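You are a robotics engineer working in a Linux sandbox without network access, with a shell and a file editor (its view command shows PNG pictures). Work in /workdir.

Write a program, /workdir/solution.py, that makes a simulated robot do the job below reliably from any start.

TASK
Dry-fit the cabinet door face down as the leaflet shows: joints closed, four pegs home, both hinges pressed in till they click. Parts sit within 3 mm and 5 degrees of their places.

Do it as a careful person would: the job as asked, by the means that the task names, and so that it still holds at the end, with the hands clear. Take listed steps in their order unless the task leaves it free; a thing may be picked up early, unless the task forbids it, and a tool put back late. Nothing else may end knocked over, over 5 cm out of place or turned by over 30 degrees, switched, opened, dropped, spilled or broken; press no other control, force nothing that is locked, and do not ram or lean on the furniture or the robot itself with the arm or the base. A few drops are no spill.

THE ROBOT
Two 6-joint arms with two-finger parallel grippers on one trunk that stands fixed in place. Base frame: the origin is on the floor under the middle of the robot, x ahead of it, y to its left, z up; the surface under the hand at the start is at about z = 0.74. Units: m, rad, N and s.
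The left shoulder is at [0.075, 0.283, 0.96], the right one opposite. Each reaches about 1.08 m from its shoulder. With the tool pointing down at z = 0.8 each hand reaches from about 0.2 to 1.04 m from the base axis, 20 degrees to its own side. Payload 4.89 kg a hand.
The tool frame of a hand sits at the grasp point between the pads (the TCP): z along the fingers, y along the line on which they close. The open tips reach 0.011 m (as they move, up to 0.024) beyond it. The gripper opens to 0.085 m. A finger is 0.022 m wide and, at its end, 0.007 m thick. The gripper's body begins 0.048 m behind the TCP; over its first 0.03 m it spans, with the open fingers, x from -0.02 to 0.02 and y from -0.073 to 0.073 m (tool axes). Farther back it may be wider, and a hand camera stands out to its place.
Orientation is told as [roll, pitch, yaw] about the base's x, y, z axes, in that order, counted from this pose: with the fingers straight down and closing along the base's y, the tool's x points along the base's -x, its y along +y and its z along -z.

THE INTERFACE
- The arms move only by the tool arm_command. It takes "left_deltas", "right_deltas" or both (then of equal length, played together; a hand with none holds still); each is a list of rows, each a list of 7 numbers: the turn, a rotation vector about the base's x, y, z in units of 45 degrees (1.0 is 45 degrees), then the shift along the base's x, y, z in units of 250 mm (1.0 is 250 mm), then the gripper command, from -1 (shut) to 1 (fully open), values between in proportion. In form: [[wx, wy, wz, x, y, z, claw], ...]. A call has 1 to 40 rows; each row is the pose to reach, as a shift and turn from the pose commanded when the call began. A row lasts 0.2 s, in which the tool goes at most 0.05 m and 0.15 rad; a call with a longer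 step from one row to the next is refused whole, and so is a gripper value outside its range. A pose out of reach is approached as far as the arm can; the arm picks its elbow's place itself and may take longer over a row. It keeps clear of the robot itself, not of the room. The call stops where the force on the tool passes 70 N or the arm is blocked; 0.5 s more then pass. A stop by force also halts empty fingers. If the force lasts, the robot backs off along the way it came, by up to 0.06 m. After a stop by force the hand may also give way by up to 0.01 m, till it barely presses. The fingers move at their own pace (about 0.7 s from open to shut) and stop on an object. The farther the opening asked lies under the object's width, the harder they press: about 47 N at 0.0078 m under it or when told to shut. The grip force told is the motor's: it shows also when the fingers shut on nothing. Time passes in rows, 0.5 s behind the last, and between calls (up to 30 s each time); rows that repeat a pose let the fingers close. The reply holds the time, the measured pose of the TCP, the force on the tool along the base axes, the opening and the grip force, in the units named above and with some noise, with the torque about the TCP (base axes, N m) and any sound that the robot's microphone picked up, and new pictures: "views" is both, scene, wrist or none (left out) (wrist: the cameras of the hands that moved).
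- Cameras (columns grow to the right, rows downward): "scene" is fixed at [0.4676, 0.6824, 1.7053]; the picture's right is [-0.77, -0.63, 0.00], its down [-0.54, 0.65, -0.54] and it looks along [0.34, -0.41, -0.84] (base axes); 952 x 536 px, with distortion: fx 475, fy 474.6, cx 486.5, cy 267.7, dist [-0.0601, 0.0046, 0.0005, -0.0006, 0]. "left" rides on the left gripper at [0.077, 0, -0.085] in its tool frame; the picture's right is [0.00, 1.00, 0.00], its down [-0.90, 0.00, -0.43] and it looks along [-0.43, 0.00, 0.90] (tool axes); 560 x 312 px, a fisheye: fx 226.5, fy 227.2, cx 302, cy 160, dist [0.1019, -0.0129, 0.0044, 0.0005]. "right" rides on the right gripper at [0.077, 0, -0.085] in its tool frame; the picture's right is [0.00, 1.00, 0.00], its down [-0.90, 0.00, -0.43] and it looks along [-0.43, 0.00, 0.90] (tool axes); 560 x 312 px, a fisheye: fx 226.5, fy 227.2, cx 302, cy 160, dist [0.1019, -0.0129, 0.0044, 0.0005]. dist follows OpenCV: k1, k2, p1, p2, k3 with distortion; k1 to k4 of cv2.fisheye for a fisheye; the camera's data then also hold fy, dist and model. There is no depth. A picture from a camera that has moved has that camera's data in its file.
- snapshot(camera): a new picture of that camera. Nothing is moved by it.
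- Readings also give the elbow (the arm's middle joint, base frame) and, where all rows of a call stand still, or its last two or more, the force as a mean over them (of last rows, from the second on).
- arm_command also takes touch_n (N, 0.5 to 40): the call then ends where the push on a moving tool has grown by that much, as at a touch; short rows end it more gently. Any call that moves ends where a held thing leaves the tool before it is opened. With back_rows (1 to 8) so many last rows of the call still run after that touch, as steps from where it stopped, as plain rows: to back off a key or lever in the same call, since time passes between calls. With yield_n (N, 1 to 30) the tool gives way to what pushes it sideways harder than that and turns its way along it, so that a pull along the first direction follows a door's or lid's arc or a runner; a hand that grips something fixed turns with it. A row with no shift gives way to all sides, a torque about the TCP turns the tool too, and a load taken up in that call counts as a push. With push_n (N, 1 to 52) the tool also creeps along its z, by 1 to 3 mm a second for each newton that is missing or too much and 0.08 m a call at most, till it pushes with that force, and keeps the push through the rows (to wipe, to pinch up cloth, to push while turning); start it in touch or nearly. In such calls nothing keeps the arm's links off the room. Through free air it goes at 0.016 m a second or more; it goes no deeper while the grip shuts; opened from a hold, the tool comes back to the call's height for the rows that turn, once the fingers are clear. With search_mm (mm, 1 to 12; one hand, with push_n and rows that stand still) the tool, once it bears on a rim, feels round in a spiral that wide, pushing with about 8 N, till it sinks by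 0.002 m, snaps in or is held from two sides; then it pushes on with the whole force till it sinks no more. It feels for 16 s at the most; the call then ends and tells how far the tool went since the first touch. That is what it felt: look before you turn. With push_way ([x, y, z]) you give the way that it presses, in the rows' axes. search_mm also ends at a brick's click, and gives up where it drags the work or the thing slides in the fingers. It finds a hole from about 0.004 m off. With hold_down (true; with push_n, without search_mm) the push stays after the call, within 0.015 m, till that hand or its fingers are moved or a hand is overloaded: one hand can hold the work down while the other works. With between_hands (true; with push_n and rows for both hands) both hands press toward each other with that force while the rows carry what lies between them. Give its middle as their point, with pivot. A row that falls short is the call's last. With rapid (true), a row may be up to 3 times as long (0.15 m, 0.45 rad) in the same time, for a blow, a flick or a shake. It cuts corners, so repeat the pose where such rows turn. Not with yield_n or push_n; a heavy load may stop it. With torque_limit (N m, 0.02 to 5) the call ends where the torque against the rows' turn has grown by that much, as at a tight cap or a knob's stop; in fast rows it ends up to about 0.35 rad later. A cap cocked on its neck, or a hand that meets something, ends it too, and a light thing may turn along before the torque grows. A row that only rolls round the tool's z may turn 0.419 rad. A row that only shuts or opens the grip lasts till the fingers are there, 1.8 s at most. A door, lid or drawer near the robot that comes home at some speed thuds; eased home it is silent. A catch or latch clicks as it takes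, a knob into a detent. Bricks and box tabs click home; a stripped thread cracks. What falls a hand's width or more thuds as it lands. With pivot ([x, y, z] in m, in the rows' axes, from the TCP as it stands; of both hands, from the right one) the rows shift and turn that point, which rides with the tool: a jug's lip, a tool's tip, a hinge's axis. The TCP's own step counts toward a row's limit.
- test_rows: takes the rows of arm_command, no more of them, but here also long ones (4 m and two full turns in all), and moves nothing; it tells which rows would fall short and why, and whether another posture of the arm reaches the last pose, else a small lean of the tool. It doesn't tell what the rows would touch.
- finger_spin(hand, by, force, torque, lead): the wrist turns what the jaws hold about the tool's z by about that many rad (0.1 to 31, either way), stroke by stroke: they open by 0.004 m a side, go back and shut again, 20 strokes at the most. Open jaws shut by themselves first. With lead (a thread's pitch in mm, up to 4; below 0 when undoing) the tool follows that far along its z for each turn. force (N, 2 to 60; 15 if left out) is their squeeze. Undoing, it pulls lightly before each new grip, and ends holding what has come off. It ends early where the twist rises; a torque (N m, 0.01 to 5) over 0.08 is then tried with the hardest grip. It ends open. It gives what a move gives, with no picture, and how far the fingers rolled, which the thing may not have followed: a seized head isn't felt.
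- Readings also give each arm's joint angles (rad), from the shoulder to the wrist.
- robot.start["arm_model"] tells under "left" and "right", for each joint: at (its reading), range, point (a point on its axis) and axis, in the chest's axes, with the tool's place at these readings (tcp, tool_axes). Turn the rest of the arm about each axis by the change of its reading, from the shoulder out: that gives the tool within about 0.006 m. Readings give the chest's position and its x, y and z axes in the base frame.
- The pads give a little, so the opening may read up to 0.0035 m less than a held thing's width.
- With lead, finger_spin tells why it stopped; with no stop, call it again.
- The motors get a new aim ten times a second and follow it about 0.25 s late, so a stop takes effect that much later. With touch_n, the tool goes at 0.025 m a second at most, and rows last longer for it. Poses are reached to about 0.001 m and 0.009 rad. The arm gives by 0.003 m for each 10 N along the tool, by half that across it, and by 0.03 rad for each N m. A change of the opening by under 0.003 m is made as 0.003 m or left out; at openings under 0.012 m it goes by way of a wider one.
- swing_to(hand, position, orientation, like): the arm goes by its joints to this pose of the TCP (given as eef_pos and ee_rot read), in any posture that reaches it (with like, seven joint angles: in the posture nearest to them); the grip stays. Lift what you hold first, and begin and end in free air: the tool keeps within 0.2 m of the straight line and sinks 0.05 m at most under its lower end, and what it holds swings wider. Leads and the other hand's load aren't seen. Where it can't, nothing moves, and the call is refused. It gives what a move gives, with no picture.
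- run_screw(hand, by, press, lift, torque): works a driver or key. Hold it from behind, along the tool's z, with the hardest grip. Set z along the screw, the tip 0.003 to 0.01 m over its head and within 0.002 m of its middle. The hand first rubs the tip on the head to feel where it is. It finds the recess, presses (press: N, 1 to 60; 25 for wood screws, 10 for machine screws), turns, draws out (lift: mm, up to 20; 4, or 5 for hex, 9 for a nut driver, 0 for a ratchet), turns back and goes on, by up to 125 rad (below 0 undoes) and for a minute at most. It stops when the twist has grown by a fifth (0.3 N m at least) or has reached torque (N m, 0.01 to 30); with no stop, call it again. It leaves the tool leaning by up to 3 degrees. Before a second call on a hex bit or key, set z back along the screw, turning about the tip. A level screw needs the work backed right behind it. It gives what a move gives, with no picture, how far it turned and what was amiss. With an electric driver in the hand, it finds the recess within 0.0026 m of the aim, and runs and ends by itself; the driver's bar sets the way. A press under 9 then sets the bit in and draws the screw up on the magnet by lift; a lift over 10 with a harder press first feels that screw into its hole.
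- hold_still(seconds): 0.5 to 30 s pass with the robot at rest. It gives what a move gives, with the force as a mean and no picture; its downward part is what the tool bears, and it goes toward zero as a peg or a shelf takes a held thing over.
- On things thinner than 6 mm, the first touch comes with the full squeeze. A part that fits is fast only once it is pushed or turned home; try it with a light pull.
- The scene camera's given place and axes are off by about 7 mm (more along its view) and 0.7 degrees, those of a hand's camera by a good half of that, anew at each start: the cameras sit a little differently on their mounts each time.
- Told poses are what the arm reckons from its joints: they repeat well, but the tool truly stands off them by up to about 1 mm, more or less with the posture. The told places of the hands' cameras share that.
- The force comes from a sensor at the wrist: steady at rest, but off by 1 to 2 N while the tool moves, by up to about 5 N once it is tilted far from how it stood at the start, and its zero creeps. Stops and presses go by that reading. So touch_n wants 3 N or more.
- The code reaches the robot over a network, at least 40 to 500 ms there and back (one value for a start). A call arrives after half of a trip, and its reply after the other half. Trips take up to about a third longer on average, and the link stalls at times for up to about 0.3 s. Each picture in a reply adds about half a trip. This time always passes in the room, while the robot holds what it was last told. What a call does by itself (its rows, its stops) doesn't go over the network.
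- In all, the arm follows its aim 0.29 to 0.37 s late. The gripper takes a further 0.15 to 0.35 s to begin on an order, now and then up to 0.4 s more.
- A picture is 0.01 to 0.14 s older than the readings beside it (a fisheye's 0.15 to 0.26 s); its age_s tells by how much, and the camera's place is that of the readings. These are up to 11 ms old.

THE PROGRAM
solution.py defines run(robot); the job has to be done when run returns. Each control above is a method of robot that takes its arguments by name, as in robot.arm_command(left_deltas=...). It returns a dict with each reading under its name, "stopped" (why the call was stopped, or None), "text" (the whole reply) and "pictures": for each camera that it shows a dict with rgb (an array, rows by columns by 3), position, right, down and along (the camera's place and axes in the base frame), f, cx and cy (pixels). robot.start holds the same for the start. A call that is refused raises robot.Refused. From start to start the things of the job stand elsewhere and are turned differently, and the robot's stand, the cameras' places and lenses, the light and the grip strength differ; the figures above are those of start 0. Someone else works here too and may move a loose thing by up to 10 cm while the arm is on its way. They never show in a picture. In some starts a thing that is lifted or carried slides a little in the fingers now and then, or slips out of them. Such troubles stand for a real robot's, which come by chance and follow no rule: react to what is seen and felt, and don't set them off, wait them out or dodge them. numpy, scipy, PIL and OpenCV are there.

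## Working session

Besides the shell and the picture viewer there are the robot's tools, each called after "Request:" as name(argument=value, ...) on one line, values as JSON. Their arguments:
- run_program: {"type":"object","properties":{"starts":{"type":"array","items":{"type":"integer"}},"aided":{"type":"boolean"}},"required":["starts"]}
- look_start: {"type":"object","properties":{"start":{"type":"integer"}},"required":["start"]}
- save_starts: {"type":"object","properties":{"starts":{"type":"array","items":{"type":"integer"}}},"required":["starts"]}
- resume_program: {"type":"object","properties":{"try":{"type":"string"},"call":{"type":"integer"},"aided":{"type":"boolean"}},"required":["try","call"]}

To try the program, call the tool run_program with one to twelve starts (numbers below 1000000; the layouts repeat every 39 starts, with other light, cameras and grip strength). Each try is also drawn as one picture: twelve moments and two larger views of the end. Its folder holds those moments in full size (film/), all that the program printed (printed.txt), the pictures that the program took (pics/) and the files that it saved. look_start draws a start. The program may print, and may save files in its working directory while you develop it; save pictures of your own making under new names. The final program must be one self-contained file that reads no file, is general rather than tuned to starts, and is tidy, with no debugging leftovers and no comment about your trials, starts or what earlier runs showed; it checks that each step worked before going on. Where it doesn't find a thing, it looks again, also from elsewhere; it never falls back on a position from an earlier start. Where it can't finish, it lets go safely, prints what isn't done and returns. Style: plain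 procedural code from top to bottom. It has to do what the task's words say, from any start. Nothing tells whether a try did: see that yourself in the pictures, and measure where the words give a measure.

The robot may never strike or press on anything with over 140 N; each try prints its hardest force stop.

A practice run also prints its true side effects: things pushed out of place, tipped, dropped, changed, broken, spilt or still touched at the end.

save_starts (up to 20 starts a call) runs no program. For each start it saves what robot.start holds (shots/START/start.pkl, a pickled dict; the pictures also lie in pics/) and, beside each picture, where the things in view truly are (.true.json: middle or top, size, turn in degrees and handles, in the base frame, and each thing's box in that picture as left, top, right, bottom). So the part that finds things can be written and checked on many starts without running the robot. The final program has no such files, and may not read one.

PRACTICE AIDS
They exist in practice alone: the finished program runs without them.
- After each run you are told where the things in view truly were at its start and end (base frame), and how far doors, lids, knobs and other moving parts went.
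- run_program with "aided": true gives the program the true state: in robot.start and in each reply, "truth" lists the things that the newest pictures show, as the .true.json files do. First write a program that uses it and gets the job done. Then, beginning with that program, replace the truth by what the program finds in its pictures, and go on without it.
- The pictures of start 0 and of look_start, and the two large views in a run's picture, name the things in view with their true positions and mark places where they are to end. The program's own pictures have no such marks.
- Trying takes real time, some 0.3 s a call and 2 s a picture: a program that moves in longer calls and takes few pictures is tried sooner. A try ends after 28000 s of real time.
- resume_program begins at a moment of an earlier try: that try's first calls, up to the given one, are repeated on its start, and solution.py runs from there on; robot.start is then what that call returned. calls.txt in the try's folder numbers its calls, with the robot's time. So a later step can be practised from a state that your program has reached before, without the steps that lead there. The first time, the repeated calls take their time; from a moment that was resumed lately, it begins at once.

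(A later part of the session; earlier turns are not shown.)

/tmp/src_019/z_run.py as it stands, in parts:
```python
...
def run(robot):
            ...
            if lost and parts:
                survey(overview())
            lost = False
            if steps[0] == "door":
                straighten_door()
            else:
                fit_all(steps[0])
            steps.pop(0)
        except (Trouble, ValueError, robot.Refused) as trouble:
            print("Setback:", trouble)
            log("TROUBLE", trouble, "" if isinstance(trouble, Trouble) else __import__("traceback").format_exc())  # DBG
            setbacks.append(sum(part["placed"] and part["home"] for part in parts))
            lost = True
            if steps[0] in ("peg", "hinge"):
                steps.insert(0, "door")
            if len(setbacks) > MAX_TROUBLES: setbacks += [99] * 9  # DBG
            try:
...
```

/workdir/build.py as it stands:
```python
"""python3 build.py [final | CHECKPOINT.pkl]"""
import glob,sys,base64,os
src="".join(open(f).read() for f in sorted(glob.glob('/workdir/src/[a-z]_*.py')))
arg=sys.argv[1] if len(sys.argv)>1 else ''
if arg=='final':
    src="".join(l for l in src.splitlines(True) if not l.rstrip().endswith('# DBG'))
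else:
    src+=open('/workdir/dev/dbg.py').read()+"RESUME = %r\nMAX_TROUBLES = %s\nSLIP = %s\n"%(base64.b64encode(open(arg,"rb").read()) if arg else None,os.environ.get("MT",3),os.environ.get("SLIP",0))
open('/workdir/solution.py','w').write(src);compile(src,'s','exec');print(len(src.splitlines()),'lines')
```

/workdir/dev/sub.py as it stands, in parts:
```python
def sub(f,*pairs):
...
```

Request:
run_program(starts=[191,192,193,194,195,196,197,198,199,200,201,202])

```text
start 191: the program ran to its end; ended at 1081 s after 572 calls; force stops 0; side effects: none; picture: runs/020_start191/film.png
truly, at the start (base frame, m): plain stile middle [0.775, -0.305, 0.758], turned 0.0 degrees; grooved rail middle [0.756, -0.062, 0.758], turned -98.0 degrees; grooved rail middle [0.735, -0.22, 0.758], turned 90.0 degrees; beadboard plank middle [0.735, 0.295, 0.755], turned 0.0 degrees; beadboard plank middle [0.735, 0.38, 0.755], turned 0.0 degrees; beadboard plank middle [0.903, 0.521, 0.755], turned 166.0 degrees; walnut peg middle [0.9, -0.12, 0.769], turned -90.0 degrees; walnut peg middle [0.9, -0.16, 0.769], turned -90.0 degrees; walnut peg middle [0.9, -0.2, 0.769], turned -90.0 degrees; walnut peg middle [0.9, -0.24, 0.769], turned -90.0 degrees; cup hinge middle [0.766, 0.213, 0.761], turned 104.0 degrees; cup hinge middle [0.708, 0.511, 0.76], turned -45.0 degrees; door parts board middle [0.775, 0.08, 0.751], turned -90.0 degrees; hinge stile middle [0.9, 0.08, 0.758], turned -90.0 degrees
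truly, at the end (base frame, m): plain stile middle [0.698, 0.078, 0.758], turned 90.0 degrees; grooved rail middle [0.799, -0.046, 0.758], turned 90.0 degrees; grooved rail middle [0.799, 0.203, 0.758], turned -90.0 degrees; beadboard plank middle [0.85, 0.078, 0.761], turned 90.0 degrees; beadboard plank middle [0.8, 0.079, 0.761], turned 90.0 degrees; beadboard plank middle [0.749, 0.079, 0.761], turned 90.0 degrees; walnut peg middle [0.886, -0.047, 0.772], turned -60.0 degrees; walnut peg middle [0.886, 0.203, 0.772], turned -79.0 degrees; walnut peg middle [0.71, 0.203, 0.772], turned -45.0 degrees; walnut peg middle [0.711, -0.047, 0.772], turned 91.0 degrees; cup hinge middle [0.903, 0.148, 0.795], turned -90.0 degrees; cup hinge middle [0.903, 0.008, 0.795], turned -90.0 degrees; cabinet hinge middle [0.682, 0.892, 0.835], turned 179.0 degrees

start 192: the program ran to its end; ended at 1112 s after 595 calls; force stops 0; side effects: none; picture: runs/020_start192/film.png
truly, at the start (base frame, m): plain stile middle [0.825, -0.355, 0.758], turned 0.0 degrees; grooved rail middle [0.697, -0.107, 0.758], turned -7.0 degrees; grooved rail middle [0.785, -0.27, 0.758], turned 90.0 degrees; beadboard plank middle [0.785, 0.245, 0.755], turned 0.0 degrees; beadboard plank middle [0.785, 0.33, 0.755], turned 0.0 degrees; beadboard plank middle [0.785, 0.415, 0.755], turned 0.0 degrees; walnut peg middle [0.95, -0.17, 0.769], turned -90.0 degrees; walnut peg middle [0.95, -0.21, 0.769], turned -90.0 degrees; walnut peg middle [0.95, -0.25, 0.769], turned -90.0 degrees; walnut peg middle [0.95, -0.29, 0.769], turned -90.0 degrees; cup hinge middle [0.877, 0.163, 0.761], turned -91.0 degrees; cup hinge middle [0.768, 0.183, 0.766], turned 166.0 degrees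; door parts board middle [0.825, 0.03, 0.751], turned -90.0 degrees
truly, at the end (base frame, m): plain stile middle [0.748, 0.03, 0.758], turned 90.0 degrees; grooved rail middle [0.849, -0.095, 0.758], turned 90.0 degrees; grooved rail middle [0.849, 0.155, 0.758], turned -90.0 degrees; beadboard plank middle [0.9, 0.03, 0.761], turned 90.0 degrees; beadboard plank middle [0.85, 0.03, 0.761], turned 90.0 degrees; beadboard plank middle [0.8, 0.03, 0.761], turned 90.0 degrees; walnut peg middle [0.936, 0.156, 0.772], turned -134.0 degrees; walnut peg middle [0.761, 0.155, 0.772], turned -60.0 degrees; walnut peg middle [0.936, -0.095, 0.772], turned -75.0 degrees; walnut peg middle [0.76, -0.095, 0.772], turned -74.0 degrees; cup hinge middle [0.953, -0.04, 0.795], turned -90.0 degrees; cup hinge middle [0.952, 0.1, 0.795], turned -90.0 degrees

start 193: the program ran to its end; ended at 1185 s after 594 calls; force stops 0; side effects: none; picture: runs/020_start193/film.png
truly, at the start (base frame, m): plain stile middle [0.775, -0.255, 0.758], turned 0.0 degrees; grooved rail middle [0.672, -0.008, 0.758], turned -21.0 degrees; grooved rail middle [0.735, -0.17, 0.758], turned 90.0 degrees; beadboard plank middle [0.643, 0.259, 0.755], turned 106.0 degrees; beadboard plank middle [0.735, 0.43, 0.755], turned 0.0 degrees; beadboard plank middle [0.758, 0.576, 0.755], turned -95.0 degrees; walnut peg middle [0.9, -0.07, 0.769], turned -90.0 degrees; walnut peg middle [0.9, -0.11, 0.769], turned -90.0 degrees; walnut peg middle [0.9, -0.15, 0.769], turned -90.0 degrees; walnut peg middle [0.9, -0.19, 0.769], turned -90.0 degrees; cup hinge middle [0.937, 0.56, 0.756], turned -111.0 degrees; cup hinge middle [0.94, 0.391, 0.759], turned -49.0 degrees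; door parts board middle [0.775, 0.13, 0.751], turned -90.0 degrees; hinge stile middle [0.9, 0.13, 0.758], turned -90.0 degrees
truly, at the end (base frame, m): plain stile middle [0.698, 0.129, 0.758], turned 90.0 degrees; grooved rail middle [0.799, 0.004, 0.758], turned 90.0 degrees; grooved rail middle [0.799, 0.255, 0.758], turned -90.0 degrees; beadboard plank middle [0.85, 0.13, 0.761], turned 90.0 degrees; beadboard plank middle [0.8, 0.129, 0.761], turned -90.0 degrees; beadboard plank middle [0.75, 0.129, 0.761], turned 90.0 degrees; walnut peg middle [0.887, 0.004, 0.772], turned -105.0 degrees; walnut peg middle [0.886, 0.255, 0.772], turned -91.0 degrees; walnut peg middle [0.711, 0.254, 0.772], turned -45.0 degrees; walnut peg middle [0.712, 0.004, 0.772], turned -75.0 degrees; cup hinge middle [0.903, 0.06, 0.795], turned -90.0 degrees; cup hinge middle [0.903, 0.2, 0.795], turned -90.0 degrees

start 194: the program ran to its end; ended at 1137 s after 608 calls; force stops 0; side effects: none; picture: runs/020_start194/film.png
truly, at the start (base frame, m): plain stile middle [0.747, -0.273, 0.758], turned -10.0 degrees; grooved rail middle [0.686, -0.05, 0.758], turned -60.0 degrees; grooved rail middle [0.735, -0.17, 0.758], turned 90.0 degrees; beadboard plank middle [0.728, 0.315, 0.755], turned -14.0 degrees; beadboard plank middle [0.735, 0.43, 0.755], turned 0.0 degrees; beadboard plank middle [0.777, 0.581, 0.754], turned -71.0 degrees; walnut peg middle [0.9, -0.07, 0.769], turned -90.0 degrees; walnut peg middle [0.9, -0.11, 0.769], turned -90.0 degrees; walnut peg middle [0.9, -0.15, 0.769], turned -90.0 degrees; walnut peg middle [0.9, -0.19, 0.769], turned -90.0 degrees; cup hinge middle [0.834, 0.02, 0.764], turned 75.0 degrees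; cup hinge middle [0.9, 0.569, 0.757], turned 129.0 degrees; door parts board middle [0.775, 0.13, 0.751], turned -90.0 degrees; hinge stile middle [0.9, 0.13, 0.758], turned -90.0 degrees; cabinet door leaflet middle [1.065, 0.13, 0.873], turned -90.0 degrees
truly, at the end (base frame, m): plain stile middle [0.698, 0.129, 0.758], turned 90.0 degrees; grooved rail middle [0.799, 0.004, 0.758], turned 90.0 degrees; grooved rail middle [0.799, 0.254, 0.758], turned -90.0 degrees; beadboard plank middle [0.85, 0.129, 0.761], turned 90.0 degrees; beadboard plank middle [0.8, 0.13, 0.761], turned 90.0 degrees; beadboard plank middle [0.75, 0.129, 0.761], turned -90.0 degrees; walnut peg middle [0.887, 0.004, 0.772], turned -60.0 degrees; walnut peg middle [0.887, 0.255, 0.772], turned -91.0 degrees; walnut peg middle [0.711, 0.254, 0.772], turned -45.0 degrees; walnut peg middle [0.711, 0.004, 0.772], turned 90.0 degrees; cup hinge middle [0.903, 0.06, 0.795], turned -90.0 degrees; cup hinge middle [0.903, 0.2, 0.795], turned -90.0 degrees

start 195: the program ran to its end; ended at 1102 s after 579 calls; force stops 0; side effects: none; picture: runs/020_start195/film.png
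truly, at the start (base frame, m): plain stile middle [0.942, -0.221, 0.758], turned 178.0 degrees; grooved rail middle [0.696, 0.017, 0.758], turned 64.0 degrees; grooved rail middle [0.724, -0.22, 0.758], turned 4.0 degrees; beadboard plank middle [0.735, 0.395, 0.755], turned 0.0 degrees; beadboard plank middle [0.735, 0.48, 0.755], turned 0.0 degrees; beadboard plank middle [0.714, 0.612, 0.755], turned -170.0 degrees; walnut peg middle [0.9, -0.02, 0.769], turned -90.0 degrees; walnut peg middle [0.9, -0.06, 0.769], turned -90.0 degrees; walnut peg middle [0.9, -0.1, 0.769], turned -90.0 degrees; walnut peg middle [0.9, -0.14, 0.769], turned -90.0 degrees; cup hinge middle [0.894, 0.635, 0.756], turned -89.0 degrees; cup hinge middle [0.772, 0.303, 0.761], turned -171.0 degrees; door parts board middle [0.775, 0.18, 0.751], turned -90.0 degrees; hinge stile middle [0.9, 0.18, 0.758], turned -90.0 degrees; cabinet door leaflet middle [1.065, 0.18, 0.873], turned -90.0 degrees
truly, at the end (base frame, m): plain stile middle [0.698, 0.179, 0.758], turned 90.0 degrees; grooved rail middle [0.799, 0.054, 0.758], turned 90.0 degrees; grooved rail middle [0.799, 0.304, 0.758], turned -90.0 degrees; beadboard plank middle [0.85, 0.179, 0.761], turned 90.0 degrees; beadboard plank middle [0.8, 0.179, 0.761], turned 90.0 degrees; beadboard plank middle [0.75, 0.179, 0.761], turned 90.0 degrees; walnut peg middle [0.887, 0.054, 0.772], turned -105.0 degrees; walnut peg middle [0.886, 0.303, 0.772], turned -75.0 degrees; walnut peg middle [0.711, 0.304, 0.772], turned -44.0 degrees; walnut peg middle [0.711, 0.054, 0.772], turned -75.0 degrees; cup hinge middle [0.903, 0.249, 0.795], turned -90.0 degrees; cup hinge middle [0.903, 0.109, 0.795], turned -90.0 degrees

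start 196: the program ran to its end; ended at 1703 s after 777 calls; force stops 0; side effects: none; picture: runs/020_start196/film.png
truly, at the start (base frame, m): plain stile middle [0.852, -0.287, 0.758], turned -14.0 degrees; grooved rail middle [0.756, -0.004, 0.758], turned 23.0 degrees; grooved rail middle [0.735, -0.17, 0.758], turned 90.0 degrees; beadboard plank middle [0.696, 0.26, 0.755], turned 80.0 degrees; beadboard plank middle [0.735, 0.43, 0.755], turned 0.0 degrees; beadboard plank middle [0.769, 0.553, 0.755], turned -176.0 degrees; walnut peg middle [0.9, -0.07, 0.769], turned -90.0 degrees; walnut peg middle [0.9, -0.11, 0.769], turned -90.0 degrees; walnut peg middle [0.9, -0.15, 0.769], turned -90.0 degrees; walnut peg middle [0.9, -0.19, 0.769], turned -90.0 degrees; cup hinge middle [0.814, 0.154, 0.761], turned 101.0 degrees; cup hinge middle [0.905, 0.348, 0.761], turned -140.0 degrees; door parts board middle [0.775, 0.13, 0.751], turned -90.0 degrees
truly, at the end (base frame, m): plain stile middle [0.698, 0.129, 0.758], turned 90.0 degrees; grooved rail middle [0.799, 0.004, 0.758], turned 90.0 degrees; grooved rail middle [0.799, 0.254, 0.758], turned -90.0 degrees; beadboard plank middle [0.75, 0.129, 0.761], turned 90.0 degrees; beadboard plank middle [0.85, 0.129, 0.761], turned 90.0 degrees; beadboard plank middle [0.8, 0.129, 0.761], turned 90.0 degrees; walnut peg middle [0.887, 0.254, 0.772], turned -75.0 degrees; walnut peg middle [0.887, 0.004, 0.772], turned -59.0 degrees; walnut peg middle [0.711, 0.254, 0.772], turned -3.0 degrees; walnut peg middle [0.711, 0.004, 0.772], turned -75.0 degrees; cup hinge middle [0.903, 0.059, 0.795], turned -90.0 degrees; cup hinge middle [0.903, 0.199, 0.795], turned -90.0 degrees
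Setback: a part slipped out of the left hand
Setback: the left hand does not hold the plank
Setback: a part slipped out of the left hand
Setback: a part slipped out of the left hand

start 197: the program ran to its end; ended at 1131 s after 523 calls; force stops 0; side effects: none; picture: runs/020_start197/film.png
truly, at the start (base frame, m): plain stile middle [0.724, -0.313, 0.758], turned 160.0 degrees; grooved rail middle [0.766, 0.001, 0.758], turned 150.0 degrees; grooved rail middle [0.735, -0.17, 0.758], turned 90.0 degrees; beadboard plank middle [0.735, 0.345, 0.755], turned 0.0 degrees; beadboard plank middle [0.735, 0.43, 0.755], turned 0.0 degrees; beadboard plank middle [0.735, 0.515, 0.755], turned 0.0 degrees; walnut peg middle [0.9, -0.07, 0.769], turned -90.0 degrees; walnut peg middle [0.9, -0.11, 0.769], turned -90.0 degrees; walnut peg middle [0.9, -0.15, 0.769], turned -90.0 degrees; walnut peg middle [0.9, -0.19, 0.769], turned -90.0 degrees; cup hinge middle [0.753, 0.266, 0.761], turned 113.0 degrees; cup hinge middle [0.953, 0.52, 0.757], turned 78.0 degrees; door parts board middle [0.775, 0.13, 0.751], turned -90.0 degrees
truly, at the end (base frame, m): plain stile middle [0.698, 0.129, 0.758], turned 90.0 degrees; grooved rail middle [0.799, 0.005, 0.758], turned 90.0 degrees; grooved rail middle [0.799, 0.255, 0.758], turned -90.0 degrees; beadboard plank middle [0.85, 0.13, 0.761], turned 90.0 degrees; beadboard plank middle [0.8, 0.13, 0.761], turned 90.0 degrees; beadboard plank middle [0.75, 0.129, 0.761], turned -90.0 degrees; walnut peg middle [0.887, 0.254, 0.772], turned -75.0 degrees; walnut peg middle [0.887, 0.004, 0.772], turned -59.0 degrees; walnut peg middle [0.712, 0.255, 0.772], turned -45.0 degrees; walnut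 peg middle [0.712, 0.004, 0.772], turned -75.0 degrees; cup hinge middle [0.903, 0.059, 0.795], turned -90.0 degrees; cup hinge middle [0.903, 0.199, 0.795], turned -90.0 degrees

start 198: the program ran to its end; ended at 1692 s after 915 calls; force stops 0; side effects: none; picture: runs/020_start198/film.png
truly, at the start (base frame, m): plain stile middle [0.846, -0.237, 0.758], turned 180.0 degrees; grooved rail middle [0.715, -0.053, 0.758], turned -70.0 degrees; grooved rail middle [0.743, -0.163, 0.758], turned -84.0 degrees; beadboard plank middle [0.735, 0.345, 0.755], turned 0.0 degrees; beadboard plank middle [0.735, 0.43, 0.755], turned 0.0 degrees; beadboard plank middle [0.735, 0.515, 0.755], turned 0.0 degrees; walnut peg middle [0.9, -0.07, 0.769], turned -90.0 degrees; walnut peg middle [0.9, -0.11, 0.769], turned -90.0 degrees; walnut peg middle [0.9, -0.15, 0.769], turned -90.0 degrees; walnut peg middle [0.9, -0.19, 0.769], turned -90.0 degrees; cup hinge middle [0.817, 0.244, 0.761], turned -24.0 degrees; cup hinge middle [0.91, 0.518, 0.761], turned 171.0 degrees; door parts board middle [0.775, 0.13, 0.751], turned -90.0 degrees; hinge stile middle [0.9, 0.13, 0.758], turned -90.0 degrees
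truly, at the end (base frame, m): plain stile middle [0.698, 0.13, 0.758], turned 90.0 degrees; grooved rail middle [0.799, 0.005, 0.758], turned 90.0 degrees; grooved rail middle [0.799, 0.254, 0.758], turned -90.0 degrees; beadboard plank middle [0.85, 0.13, 0.761], turned 90.0 degrees; beadboard plank middle [0.8, 0.13, 0.761], turned 90.0 degrees; beadboard plank middle [0.75, 0.13, 0.761], turned 90.0 degrees; walnut peg middle [0.887, 0.005, 0.772], turned -60.0 degrees; walnut peg middle [0.887, 0.255, 0.772], turned -1.0 degrees; walnut peg middle [0.712, 0.254, 0.772], turned -45.0 degrees; walnut peg middle [0.711, 0.004, 0.772], turned -11.0 degrees; cup hinge middle [0.903, 0.06, 0.795], turned -90.0 degrees; cup hinge middle [0.903, 0.2, 0.795], turned -90.0 degrees
Setback: a finger met something beside the plank
Setback: the hole for the peg is not to be found
Setback: a part slipped out of the right hand
Setback: a part slipped out of the left hand

start 199: the program ran to its end; ended at 1111 s after 574 calls; force stops 0; side effects: none; picture: runs/020_start199/film.png
truly, at the start (base frame, m): plain stile middle [0.759, -0.161, 0.758], turned 173.0 degrees; grooved rail middle [0.634, 0.188, 0.758], turned 161.0 degrees; grooved rail middle [0.735, -0.07, 0.758], turned 90.0 degrees; beadboard plank middle [0.828, 0.19, 0.755], turned -93.0 degrees; beadboard plank middle [0.715, 0.501, 0.755], turned 20.0 degrees; beadboard plank middle [0.72, 0.66, 0.755], turned 167.0 degrees; walnut peg middle [0.9, 0.03, 0.769], turned -90.0 degrees; walnut peg middle [0.9, -0.01, 0.769], turned -90.0 degrees; walnut peg middle [0.9, -0.05, 0.769], turned -90.0 degrees; walnut peg middle [0.9, -0.09, 0.769], turned -90.0 degrees; cup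 hinge middle [0.81, 0.363, 0.761], turned 88.0 degrees; cup hinge middle [0.713, 0.346, 0.761], turned -41.0 degrees; door parts board middle [0.775, 0.23, 0.751], turned -90.0 degrees; hinge stile middle [0.9, 0.23, 0.758], turned -90.0 degrees
truly, at the end (base frame, m): plain stile middle [0.698, 0.23, 0.758], turned 90.0 degrees; grooved rail middle [0.799, 0.105, 0.758], turned 90.0 degrees; grooved rail middle [0.799, 0.355, 0.758], turned -90.0 degrees; beadboard plank middle [0.849, 0.23, 0.761], turned 90.0 degrees; beadboard plank middle [0.799, 0.229, 0.761], turned 90.0 degrees; beadboard plank middle [0.749, 0.23, 0.761], turned 90.0 degrees; walnut peg middle [0.886, 0.105, 0.772], turned -75.0 degrees; walnut peg middle [0.887, 0.355, 0.772], turned -75.0 degrees; walnut peg middle [0.711, 0.355, 0.772], turned -60.0 degrees; walnut peg middle [0.711, 0.105, 0.772], turned -59.0 degrees; cup hinge middle [0.902, 0.16, 0.795], turned -90.0 degrees; cup hinge middle [0.902, 0.3, 0.795], turned -90.0 degrees

start 200: the program ran to its end; ended at 1063 s after 564 calls; force stops 0; side effects: none; picture: runs/020_start200/film.png
truly, at the start (base frame, m): plain stile middle [0.775, -0.205, 0.758], turned 0.0 degrees; grooved rail middle [0.69, 0.037, 0.758], turned -15.0 degrees; grooved rail middle [0.735, -0.12, 0.758], turned 90.0 degrees; beadboard plank middle [0.735, 0.395, 0.755], turned 0.0 degrees; beadboard plank middle [0.735, 0.48, 0.755], turned 0.0 degrees; beadboard plank middle [0.797, 0.632, 0.754], turned -77.0 degrees; walnut peg middle [0.9, -0.02, 0.769], turned -90.0 degrees; walnut peg middle [0.9, -0.06, 0.769], turned -90.0 degrees; walnut peg middle [0.9, -0.1, 0.769], turned -90.0 degrees; walnut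 peg middle [0.9, -0.14, 0.769], turned -90.0 degrees; cup hinge middle [0.824, 0.175, 0.761], turned 66.0 degrees; cup hinge middle [0.946, 0.458, 0.757], turned 50.0 degrees; door parts board middle [0.775, 0.18, 0.751], turned -90.0 degrees; hinge stile middle [0.9, 0.18, 0.758], turned -90.0 degrees
truly, at the end (base frame, m): plain stile middle [0.698, 0.179, 0.758], turned 90.0 degrees; grooved rail middle [0.799, 0.055, 0.758], turned 90.0 degrees; grooved rail middle [0.799, 0.305, 0.758], turned -90.0 degrees; beadboard plank middle [0.85, 0.18, 0.761], turned 90.0 degrees; beadboard plank middle [0.8, 0.18, 0.761], turned 90.0 degrees; beadboard plank middle [0.75, 0.18, 0.761], turned -90.0 degrees; walnut peg middle [0.887, 0.054, 0.772], turned -105.0 degrees; walnut peg middle [0.886, 0.304, 0.772], turned -76.0 degrees; walnut peg middle [0.711, 0.304, 0.772], turned -45.0 degrees; walnut peg middle [0.711, 0.054, 0.772], turned -75.0 degrees; cup hinge middle [0.903, 0.109, 0.795], turned -89.0 degrees; cup hinge middle [0.902, 0.249, 0.795], turned -90.0 degrees

start 201: the program ran to its end; ended at 1322 s after 664 calls; force stops 0; side effects: none; picture: runs/020_start201/film.png
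truly, at the start (base frame, m): plain stile middle [0.858, -0.28, 0.758], turned 171.0 degrees; grooved rail middle [0.659, -0.002, 0.758], turned -141.0 degrees; grooved rail middle [0.735, -0.17, 0.758], turned 90.0 degrees; beadboard plank middle [0.733, 0.27, 0.755], turned -179.0 degrees; beadboard plank middle [0.743, 0.388, 0.755], turned 14.0 degrees; beadboard plank middle [0.733, 0.578, 0.755], turned -114.0 degrees; walnut peg middle [0.9, -0.07, 0.769], turned -90.0 degrees; walnut peg middle [0.9, -0.11, 0.769], turned -90.0 degrees; walnut peg middle [0.9, -0.15, 0.769], turned -90.0 degrees; walnut peg middle [0.9, -0.19, 0.769], turned -90.0 degrees; cup hinge middle [0.934, 0.392, 0.757], turned -73.0 degrees; cup hinge middle [0.97, 0.51, 0.757], turned 114.0 degrees; door parts board middle [0.775, 0.13, 0.751], turned -90.0 degrees; hinge stile middle [0.9, 0.13, 0.758], turned -90.0 degrees
truly, at the end (base frame, m): plain stile middle [0.698, 0.129, 0.758], turned 90.0 degrees; grooved rail middle [0.799, 0.004, 0.758], turned 90.0 degrees; grooved rail middle [0.799, 0.254, 0.758], turned -90.0 degrees; beadboard plank middle [0.85, 0.13, 0.761], turned -90.0 degrees; beadboard plank middle [0.8, 0.13, 0.761], turned 90.0 degrees; beadboard plank middle [0.75, 0.13, 0.761], turned 90.0 degrees; walnut peg middle [0.887, 0.005, 0.772], turned -61.0 degrees; walnut peg middle [0.887, 0.255, 0.772], turned -89.0 degrees; walnut peg middle [0.712, 0.254, 0.772], turned -45.0 degrees; walnut peg middle [0.711, 0.004, 0.772], turned 90.0 degrees; cup hinge middle [0.903, 0.06, 0.795], turned -90.0 degrees; cup hinge middle [0.903, 0.2, 0.795], turned -90.0 degrees
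Setback: a finger met something beside the rail

start 202: the program ran to its end; ended at 1431 s after 776 calls; force stops 0; side effects: none; picture: runs/020_start202/film.png
truly, at the start (base frame, m): plain stile middle [0.77, -0.282, 0.758], turned -178.0 degrees; grooved rail middle [0.69, -0.046, 0.758], turned 60.0 degrees; grooved rail middle [0.735, -0.17, 0.758], turned 90.0 degrees; beadboard plank middle [0.728, 0.251, 0.755], turned 35.0 degrees; beadboard plank middle [0.735, 0.43, 0.755], turned 0.0 degrees; beadboard plank middle [0.735, 0.515, 0.755], turned 0.0 degrees; walnut peg middle [0.9, -0.07, 0.769], turned -90.0 degrees; walnut peg middle [0.9, -0.11, 0.769], turned -90.0 degrees; walnut peg middle [0.9, -0.15, 0.769], turned -90.0 degrees; walnut peg middle [0.9, -0.19, 0.769], turned -90.0 degrees; cup hinge middle [0.963, 0.423, 0.756], turned 175.0 degrees; cup hinge middle [0.907, 0.515, 0.761], turned 38.0 degrees; door parts board middle [0.775, 0.13, 0.751], turned -90.0 degrees; hinge stile middle [0.9, 0.13, 0.758], turned -90.0 degrees
truly, at the end (base frame, m): plain stile middle [0.698, 0.13, 0.758], turned 90.0 degrees; grooved rail middle [0.799, 0.005, 0.758], turned 90.0 degrees; grooved rail middle [0.799, 0.255, 0.758], turned -90.0 degrees; beadboard plank middle [0.75, 0.13, 0.761], turned -90.0 degrees; beadboard plank middle [0.85, 0.13, 0.761], turned 90.0 degrees; beadboard plank middle [0.8, 0.131, 0.761], turned -90.0 degrees; walnut peg middle [0.886, 0.256, 0.772], turned -75.0 degrees; walnut peg middle [0.887, 0.006, 0.772], turned -60.0 degrees; walnut peg middle [0.711, 0.255, 0.772], turned -45.0 degrees; walnut peg middle [0.712, 0.005, 0.772], turned 138.0 degrees; cup hinge middle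 [0.903, 0.201, 0.795], turned -90.0 degrees; cup hinge middle [0.903, 0.061, 0.795], turned -90.0 degrees
Setback: a finger met something beside the rail
Setback: the hole for the peg is not to be found
Setback: a part slipped out of the left hand
```

```bash
cd /workdir; for s in 198 202; do echo "=== $s"; n=$(grep -n "TROUBLE the hole" runs/020_start$s/trace.txt | cut -d: -f1); head -n $((n+60)) runs/020_start$s/trace.txt | tail -n 260 | grep "^##" | grep -v "line up\|press \|candidates" | cut -c1-190 | tail -42; done
```

```text
=== 198
## [385 762s] peg at [ 0.3  0.4 -0.1] 0.05deg True
## [389 766s] ==== step peg cpu 113
## [389 766s] take peg [ 0.9    -0.1108  0.769 ] yaw -0.1 lean 0.0 right cost 3.0 tool [ 0.897 -0.111  0.8  ] [  0. -10.  -0.] -> [ 0.72  -0.111  0.8  ] [  0. -10.  90.] False
## [395 776s] confirm peg 0.75 peg [ 0.8996 -0.1106  0.769 ] yaw -0.2 lean 0.0 moved [-0.4  0.1 -0. ] -0.16deg
## [409 803s] remeasure hinge stile 0.98 243 moved [0.5 0.1 0. ] 0.07deg
## [409 803s] take peg [ 0.7201 -0.1083  0.769 ] yaw 90.0 lean 0.0 left cost 0.8 tool [ 0.72  -0.108  0.798] [ 0.  0. 90.] -> [0.887 0.255 0.801] [-0. -0. -0.] True
## [415 812s] confirm peg 0.73 peg [ 0.7211 -0.1086  0.769 ] yaw 89.8 lean 0.0 moved [ 1.1 -0.3 -0. ] -0.21deg
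## [421 822s] in hand peg 0.5 6 [-0.8 -0.1 -0. ]
## [426 830s] entered peg 0 0 0.7 F [0.1 0.7 0.8]
## [430 834s] in hand peg 0.77 12 [4.4 0.3 0. ]
## [435 840s] entered peg 0 0 -0.1 F [-0.3  0.7  1.2]
## [443 850s] entered peg 1 0 -0.1 F [-0.4  0.3  1.6]
## [451 861s] entered peg -1 0 -0.2 F [0.  0.5 1.1]
## [457 870s] entered peg 0 1 0.1 F [0.4 0.6 0.8]
## [465 880s] entered peg 0 -1 0.1 F [-0.1  0.3  1.3]
## [473 891s] entered peg 2 0 0.2 F [0.  0.7 1.2]
## [481 901s] entered peg -2 0 0.2 F [-0.1  0.7  1.7]
## [489 911s] entered peg 1 1 0.1 F [0.  1.  0.6]
## [495 920s] entered peg -1 -1 0.2 F [0.1 0.6 1.5]
## [502 929s] entered peg 1 -1 0.1 F [0.  0.6 1.1]
## [510 940s] entered peg -1 1 0.0 F [0.1 1.1 1.3]
## [513 944s] TROUBLE the hole for the peg is not to be found 
## [544 988s] displacement fence 0.84 [-0.1 -0.2  0. ] -0.12deg [0. 0. 0.]
## [544 988s] displacement hinge stile 0.88 [-0.2 -0.1  0. ] 0.02deg [0. 0. 0.]
## [544 988s] found 0.93 hinge [0.8366 0.6044 0.752 ] yaw 150.0 lean 104.0
## [544 988s] found 0.92 hinge [0.911  0.5182 0.761 ] yaw -98.8 lean 104.0
## [544 988s] found 0.81 peg [ 0.8997 -0.1507  0.769 ] yaw 0.1 lean 0.0
## [544 988s] found 0.75 peg [ 0.8997 -0.1908  0.769 ] yaw 0.1 lean 0.0
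## [544 988s] found 0.72 peg [ 0.7212 -0.1043  0.769 ] yaw 0.3 lean 0.0
## [551 1026s] remeasure hinge stile 0.97 310 moved [-0.1  0.1  0. ] 0.00deg
## [551 1026s] remeasure plain stile 0.99 123 moved [ 0.1 -0.1  0. ] -0.02deg
## [551 1026s] door off [[[0.7, 0.8], [0.9, 0.9]], [[1.1, 1.2], [1.1, 1.2]]]
## [551 1026s] ==== step peg cpu 145
## [555 1031s] remeasure hinge stile 0.98 244 moved [ 0.2 -0.1  0. ] -0.01deg
## [555 1031s] take peg [ 0.7212 -0.1043  0.769 ] yaw 0.3 lean 0.0 left cost 0.8 tool [ 0.721 -0.104  0.798] [-0. -0.  0.] -> [0.887 0.256 0.801] [-0. -0.  0.] True
## [561 1039s] confirm peg 0.64 peg [ 0.7215 -0.1044  0.769 ] yaw 1.0 lean 0.0 moved [ 0.3 -0.1 -0. ] 0.66deg
## [567 1049s] in hand peg 0.5 6 [-0.4  0.2  0. ]
## [569 1055s] entered peg 0 0 10.2 F [-0.2  0.8  1. ]
=== 202
## [401 786s] remeasure plain stile 0.97 144 moved [ 0.6 -1.5 -0. ] -0.03deg
## [401 786s] take peg [ 0.901  -0.1506  0.769 ] yaw -0.2 lean 0.0 right cost 2.1 tool [ 0.898 -0.151  0.8  ] [  0. -10.  -0.] -> [0.71  0.254 0.803] [  0. -10.  45.] True
## [407 794s] confirm peg 0.75 peg [ 0.8997 -0.1514  0.769 ] yaw -0.2 lean 0.0 moved [-1.3 -0.8 -0. ] -0.08deg
## [413 804s] in hand peg 0.83 10 [-1.2  0.3  0.2]
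## [418 813s] entered peg 0 0 9.6 F [ 0.   0.1 -0.5]
## [422 818s] peg at [ 0.2 -0.  -0.2] 0.04deg True
## [426 821s] ==== step peg cpu 138
## [430 827s] remeasure plain stile 0.97 118 moved [-0.7 -0.8 -0. ] -0.08deg
## [430 827s] take peg [ 0.9008 -0.1906  0.769 ] yaw 14.9 lean 0.0 right cost 1.0 tool [ 0.898 -0.191  0.8  ] [  0. -10.  15.] -> [0.71  0.003 0.803] [  0. -10.  30.] True
## [436 835s] confirm peg 0.82 peg [ 0.9003 -0.1914  0.769 ] yaw 14.8 lean 0.0 moved [-0.5 -0.9 -0. ] -0.13deg
## [442 844s] in hand peg 0.83 10 [-1.1  0.2  0.2]
## [447 851s] entered peg 0 0 0.5 F [ 0.2 -0.1  1.1]
## [451 855s] in hand peg 0.73 14 [ 5.8 -0.5 -1. ]
## [456 861s] entered peg 0 0 0.3 F [-0.4  0.2  0.5]
## [463 870s] entered peg 1 0 0.4 F [0.  0.2 0.5]
## [469 879s] entered peg -1 0 0.4 F [ 0.1 -0.1  0.7]
## [476 888s] entered peg 0 1 0.2 F [-0.1  0.1  0.8]
## [482 897s] entered peg 0 -1 0.2 F [-0.1 -0.1  0.3]
## [490 907s] entered peg 2 0 0.4 F [-0.4 -0.1  1.2]
## [495 914s] entered peg -2 0 0.5 F [-0.2  0.   0.7]
## [503 924s] entered peg 1 1 0.4 F [-0.1 -0.5  0.7]
## [510 934s] entered peg -1 -1 0.3 F [ 0.3 -0.2  0.1]
## [516 942s] entered peg 1 -1 0.2 F [-0.1 -0.4  0.5]
## [524 952s] entered peg -1 1 0.3 F [0.1 0.1 0.7]
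## [527 956s] TROUBLE the hole for the peg is not to be found 
## [559 999s] displacement fence 0.88 [ 0.4 -1.  -0. ] -0.14deg [0. 0. 0.]
## [559 999s] displacement hinge stile 0.84 [ 0.5 -0.3 -0. ] 0.17deg [0. 0. 0.]
## [559 999s] found 0.94 hinge [0.9631 0.4232 0.7587] yaw -94.5 lean 108.6
## [559 999s] found 0.92 hinge [0.9081 0.5169 0.761 ] yaw 129.4 lean 104.0
## [559 999s] found 0.78 peg [ 0.8459 -0.2029  0.753 ] yaw -151.6 lean 90.0
## [566 1036s] remeasure hinge stile 0.96 292 moved [-0.1  0.2  0. ] 0.12deg
## [566 1036s] remeasure plain stile 0.99 75 moved [-0.   1.7 -0. ] 0.20deg
## [566 1036s] door off [[[0.6, 0.7], [0.4, 1.3]], [[0.8, 0.2], [0.8, 0.2]]]
## [566 1036s] ==== step peg cpu 166
## [571 1049s] remeasure plain stile 0.97 120 moved [ 0.6 -1.2  0. ] -0.07deg
## [571 1049s] take peg [ 0.8459 -0.2029  0.753 ] yaw 28.4 lean 90.0 right cost 7.6 tool [ 0.825 -0.214  0.775] [   0.   45. -152.] -> [ 0.693 -0.006  0.796] [  0. -45.  30.] True
## [578 1060s] confirm peg 0.86 peg [ 0.845 -0.204  0.753] yaw 25.5 lean 90.0 moved [-1.  -1.2  0. ] -2.90deg
## [585 1074s] in hand peg 0.92 11 [ 0.  -1.8  0. ]
## [590 1081s] entered peg 0 0 1.0 F [-0.1 -0.5 -1.9]
```

```bash
cd /workdir; diff -r src /tmp/src_019 && echo "src same as tested"; python3 build.py final; awk 'length>120' solution.py | wc -l; grep -n -i "DBG\|log(\"\|log(part\|trace(\|keep(\|checkpoint\|restore\|slippery\|offset_mm\|describe\|open(\|pickle\|truth\|MAX_TROUBLES" solution.py; python3 -m pyflakes solution.py 2>&1 | head; python3 - <<'E'
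import ast,builtins,re
src=open('/workdir/solution.py').read()
t=ast.parse(src)
defs=[n.name for n in t.body if isinstance(n,(ast.FunctionDef,ast.ClassDef))]
consts=[x.id for n in t.body if isinstance(n,ast.Assign) for tt in n.targets for x in ast.walk(tt) if isinstance(x,ast.Name)]
print("unused:",[d for d in defs+consts if len(re.findall(r'\b'+d+r'\b',src))<2])
stores={x.id for x in ast.walk(t) if isinstance(x,ast.Name) and isinstance(x.ctx,ast.Store)}|{a.arg for x in ast.walk(t) if isinstance(x,ast.arguments) for a in x.args+([x.kwarg] if x.kwarg else [])}|set(defs)|{'cv2','np','Rotation','trouble'}|set(dir(builtins))
print("undefined:",{x.id for x in ast.walk(t) if isinstance(x,ast.Name) and isinstance(x.ctx,ast.Load)}-stores)
for f in [n for n in t.body if isinstance(n,ast.FunctionDef)]:
    st={x.id for x in ast.walk(f) if isinstance(x,ast.Name) and isinstance(x.ctx,ast.Store)}|{a.arg for a in f.args.args}
    ld={x.id for x in ast.walk(f) if isinstance(x,ast.Name) and isinstance(x.ctx,ast.Load)}
    u=st-ld-{'_'}
    if u: print(f.name,"unused locals",u)
E
grep -n "#" solution.py | grep -v "^[0-9]*:# ---" | cut -c1-170
```

```text
src same as tested
1838 lines
0
python3.13: No module named pyflakes
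unused: []
undefined: {'reaches_in'}
12:# A wooden part's frame lies in the middle of its top face, y along it, the grooved or
13:# mortised side towards -x. A peg's lies in its middle, z along it. A hinge's lies in its
14:# middle, z up the arm, x towards the narrow side of the flange.
15:WOOD = {"hinge stile": (0.150, 0.150, 0.019),  # half length without and with tenons, thickness
33:state = {}     # the robot, the openings that its hands were last told, and the place of the door
34:aims = {}      # the poses that the hands were last told
35:readings = {}  # the robot's newest readings
36:parts = []     # the parts found: kind, pose, and whether they are placed in the door
122:mounts = {}  # for each hand, its camera's true pose as seen from the TCP in the camera's told axes
198:# A row holds a point of an edge, the normal of its face, and the way out of that face.
240:    pads = []  # of the open hand, in the tool's frame
278:    if part["kind"] == "hinge":  # only steel that faces upwards looks grey
283:        if other is not part and other["placed"]:  # joints hide edges
287:    if part["kind"] == "hinge":  # its rounded edges look grey farther down
316:        expected = (drop.sum(2) < 0) == (part["kind"] in ("peg", "pads"))  # these are dark, the rest is light
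373:REST = {kind: [frame([0, 0, WOOD[kind][2]])] for kind in WOOD}  # how parts lie on a level top
473:        if state["overviews"] > 1:  # it may have fallen onto another part
480:    ledges = [frame([x, y, max(below, BOARD) - 0.0045], yaw, a * DEG, b * DEG) @ rest  # partly over an edge
593:    if not state["holder"]:  # it may be anywhere, then
644:    standing = found[0]  # its outline is clear as well, and tells its place more exactly
649:    if abs(x - apply(state["place"], [BOARD_FRONT, 0, 0])[0]) < 0.009:  # that edge has the same tint
656:DOWN = np.diag([-1.0, 1, -1, 1])  # the tool's axes when it points straight down
657:BOARD_FRONT = -0.3  # from the door's place
757:SAG = dict.fromkeys(COUNT, 0.015) | {"hinge": 0.045}  # how far a part can slide down in the fingers
819:        twist *= abs(twist) > 0.0055  # the wrist turns in steps of half a degree
869:        for lane in (np.inf, -0.06, -0.13, -0.2) + (() if load else (-0.28,)):  # loads stay over the table
927:        for lying, z in ((lying, 0), (inverse(REST[kind][2]), -0.0015)):  # with its back up, or its front
933:        for side in (-1, 1):  # on its side
976:    brink = np.maximum(0, np.maximum(-0.19 - spots[:, 0], abs(spots[:, 1]) - 0.46))  # small parts might roll off
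1118:    if kind == "hinge" and state["overviews"] > 1:  # it may have fallen into a bore or against an edge
1186:            if np.linalg.norm((stile["pose"] @ place - peg["pose"])[:3, 3]) < 0.004:  # it has fallen into a hole
1201:        if kind == "hinge" and lean_of(before) > 1:  # from afar, it may seem to lie on another side
1234:ZONE = (-0.275, -0.16, -0.03), (0.03, 0.16, 0.03)  # what the assembly needs, from the door's place
1253:    off = inverse(goal) @ tool(hand)  # the jaws set the part right only across their pads
1281:    if miss(hand, aims[hand]) > 0.0015:  # stop pressing first
1316:            if landed or part["kind"] not in WOOD:  # a small part that has slid is best left on the free spot
1376:RAIL_X, RAIL_Y, PLAIN_X = -0.101, 0.125, -0.202  # places in the door, from the hinge stile
1666:    if unit(camera(view)[:3, 3] - pose[:3, 3])[2] < 0.5:  # from so low, height and distance look alike
1700:        if early > 0.0005:  # it hangs a little lower in the fingers than it did
1792:PATIENCE = 8  # setbacks in a row without a further part being fitted
1812:    setbacks, lost = [], False  # for each setback, how many parts were home by then
```

```bash
cd /workdir; python3 - <<'E'
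exec(open('/workdir/dev/sub.py').read())
sub('z_run.py',("except (Trouble, ValueError, robot.Refused) as trouble:","except (Trouble, ValueError, IndexError, cv2.error, robot.Refused) as trouble:"))
E
python3 build.py final; sed -n '/^# -* the job/,$p' solution.py; cp solution.py /tmp/final_021.py; md5sum solution.py
```

```text
1838 lines
# ---------------------------------------------------------------- the job

FITS = {"hinge stile": find_door, "rail": fit_rail, "plank": fit_plank,
        "plain stile": fit_plain_stile, "peg": fit_peg, "hinge": fit_hinge}
PATIENCE = 8  # setbacks in a row without a further part being fitted


def fit_all(kind):
    """Fit the parts of one kind, and see that each is home before the next."""
    while True:
        for part in of_kind(kind, True):
            if not part["home"]:
                (close_joint if kind in WOOD else press_on_top)(part)
        if len(of_kind(kind, True)) == COUNT[kind]:
            return
        FITS[kind]()


def run(robot):
    readings.update(robot.start)
    aims.update({hand: tool(hand) for hand in SIDE})
    state.update(robot=robot, left=0.085, right=0.085, working="right", held=None,
                 holder=[], missed=[], overviews=0, sounds="")
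    steps = ["hinge stile", "rail", "plank", "plain stile", "door", "peg", "hinge", "door"]
    setbacks, lost = [], False  # for each setback, how many parts were home by then
    while steps and setbacks.count(max(setbacks, default=0)) < PATIENCE:
        try:
            if lost and parts:
                survey(overview())
            lost = False
            if steps[0] == "door":
                straighten_door()
            else:
                fit_all(steps[0])
            steps.pop(0)
        except (Trouble, ValueError, IndexError, cv2.error, robot.Refused) as trouble:
            print("Setback:", trouble)
            setbacks.append(sum(part["placed"] and part["home"] for part in parts))
            lost = True
            if steps[0] in ("peg", "hinge"):
                steps.insert(0, "door")
            try:
                recover()
            except (Trouble, robot.Refused):
                grip(state["working"], 0.085)
    try:
        park(state["working"])
    except (Trouble, robot.Refused) as trouble:
        print("Setback:", trouble)
    if steps:
        print("Not done:", ", ".join(dict.fromkeys(steps)))
f33ed4484cf248d533f335a88b3d1c8e  solution.py
```

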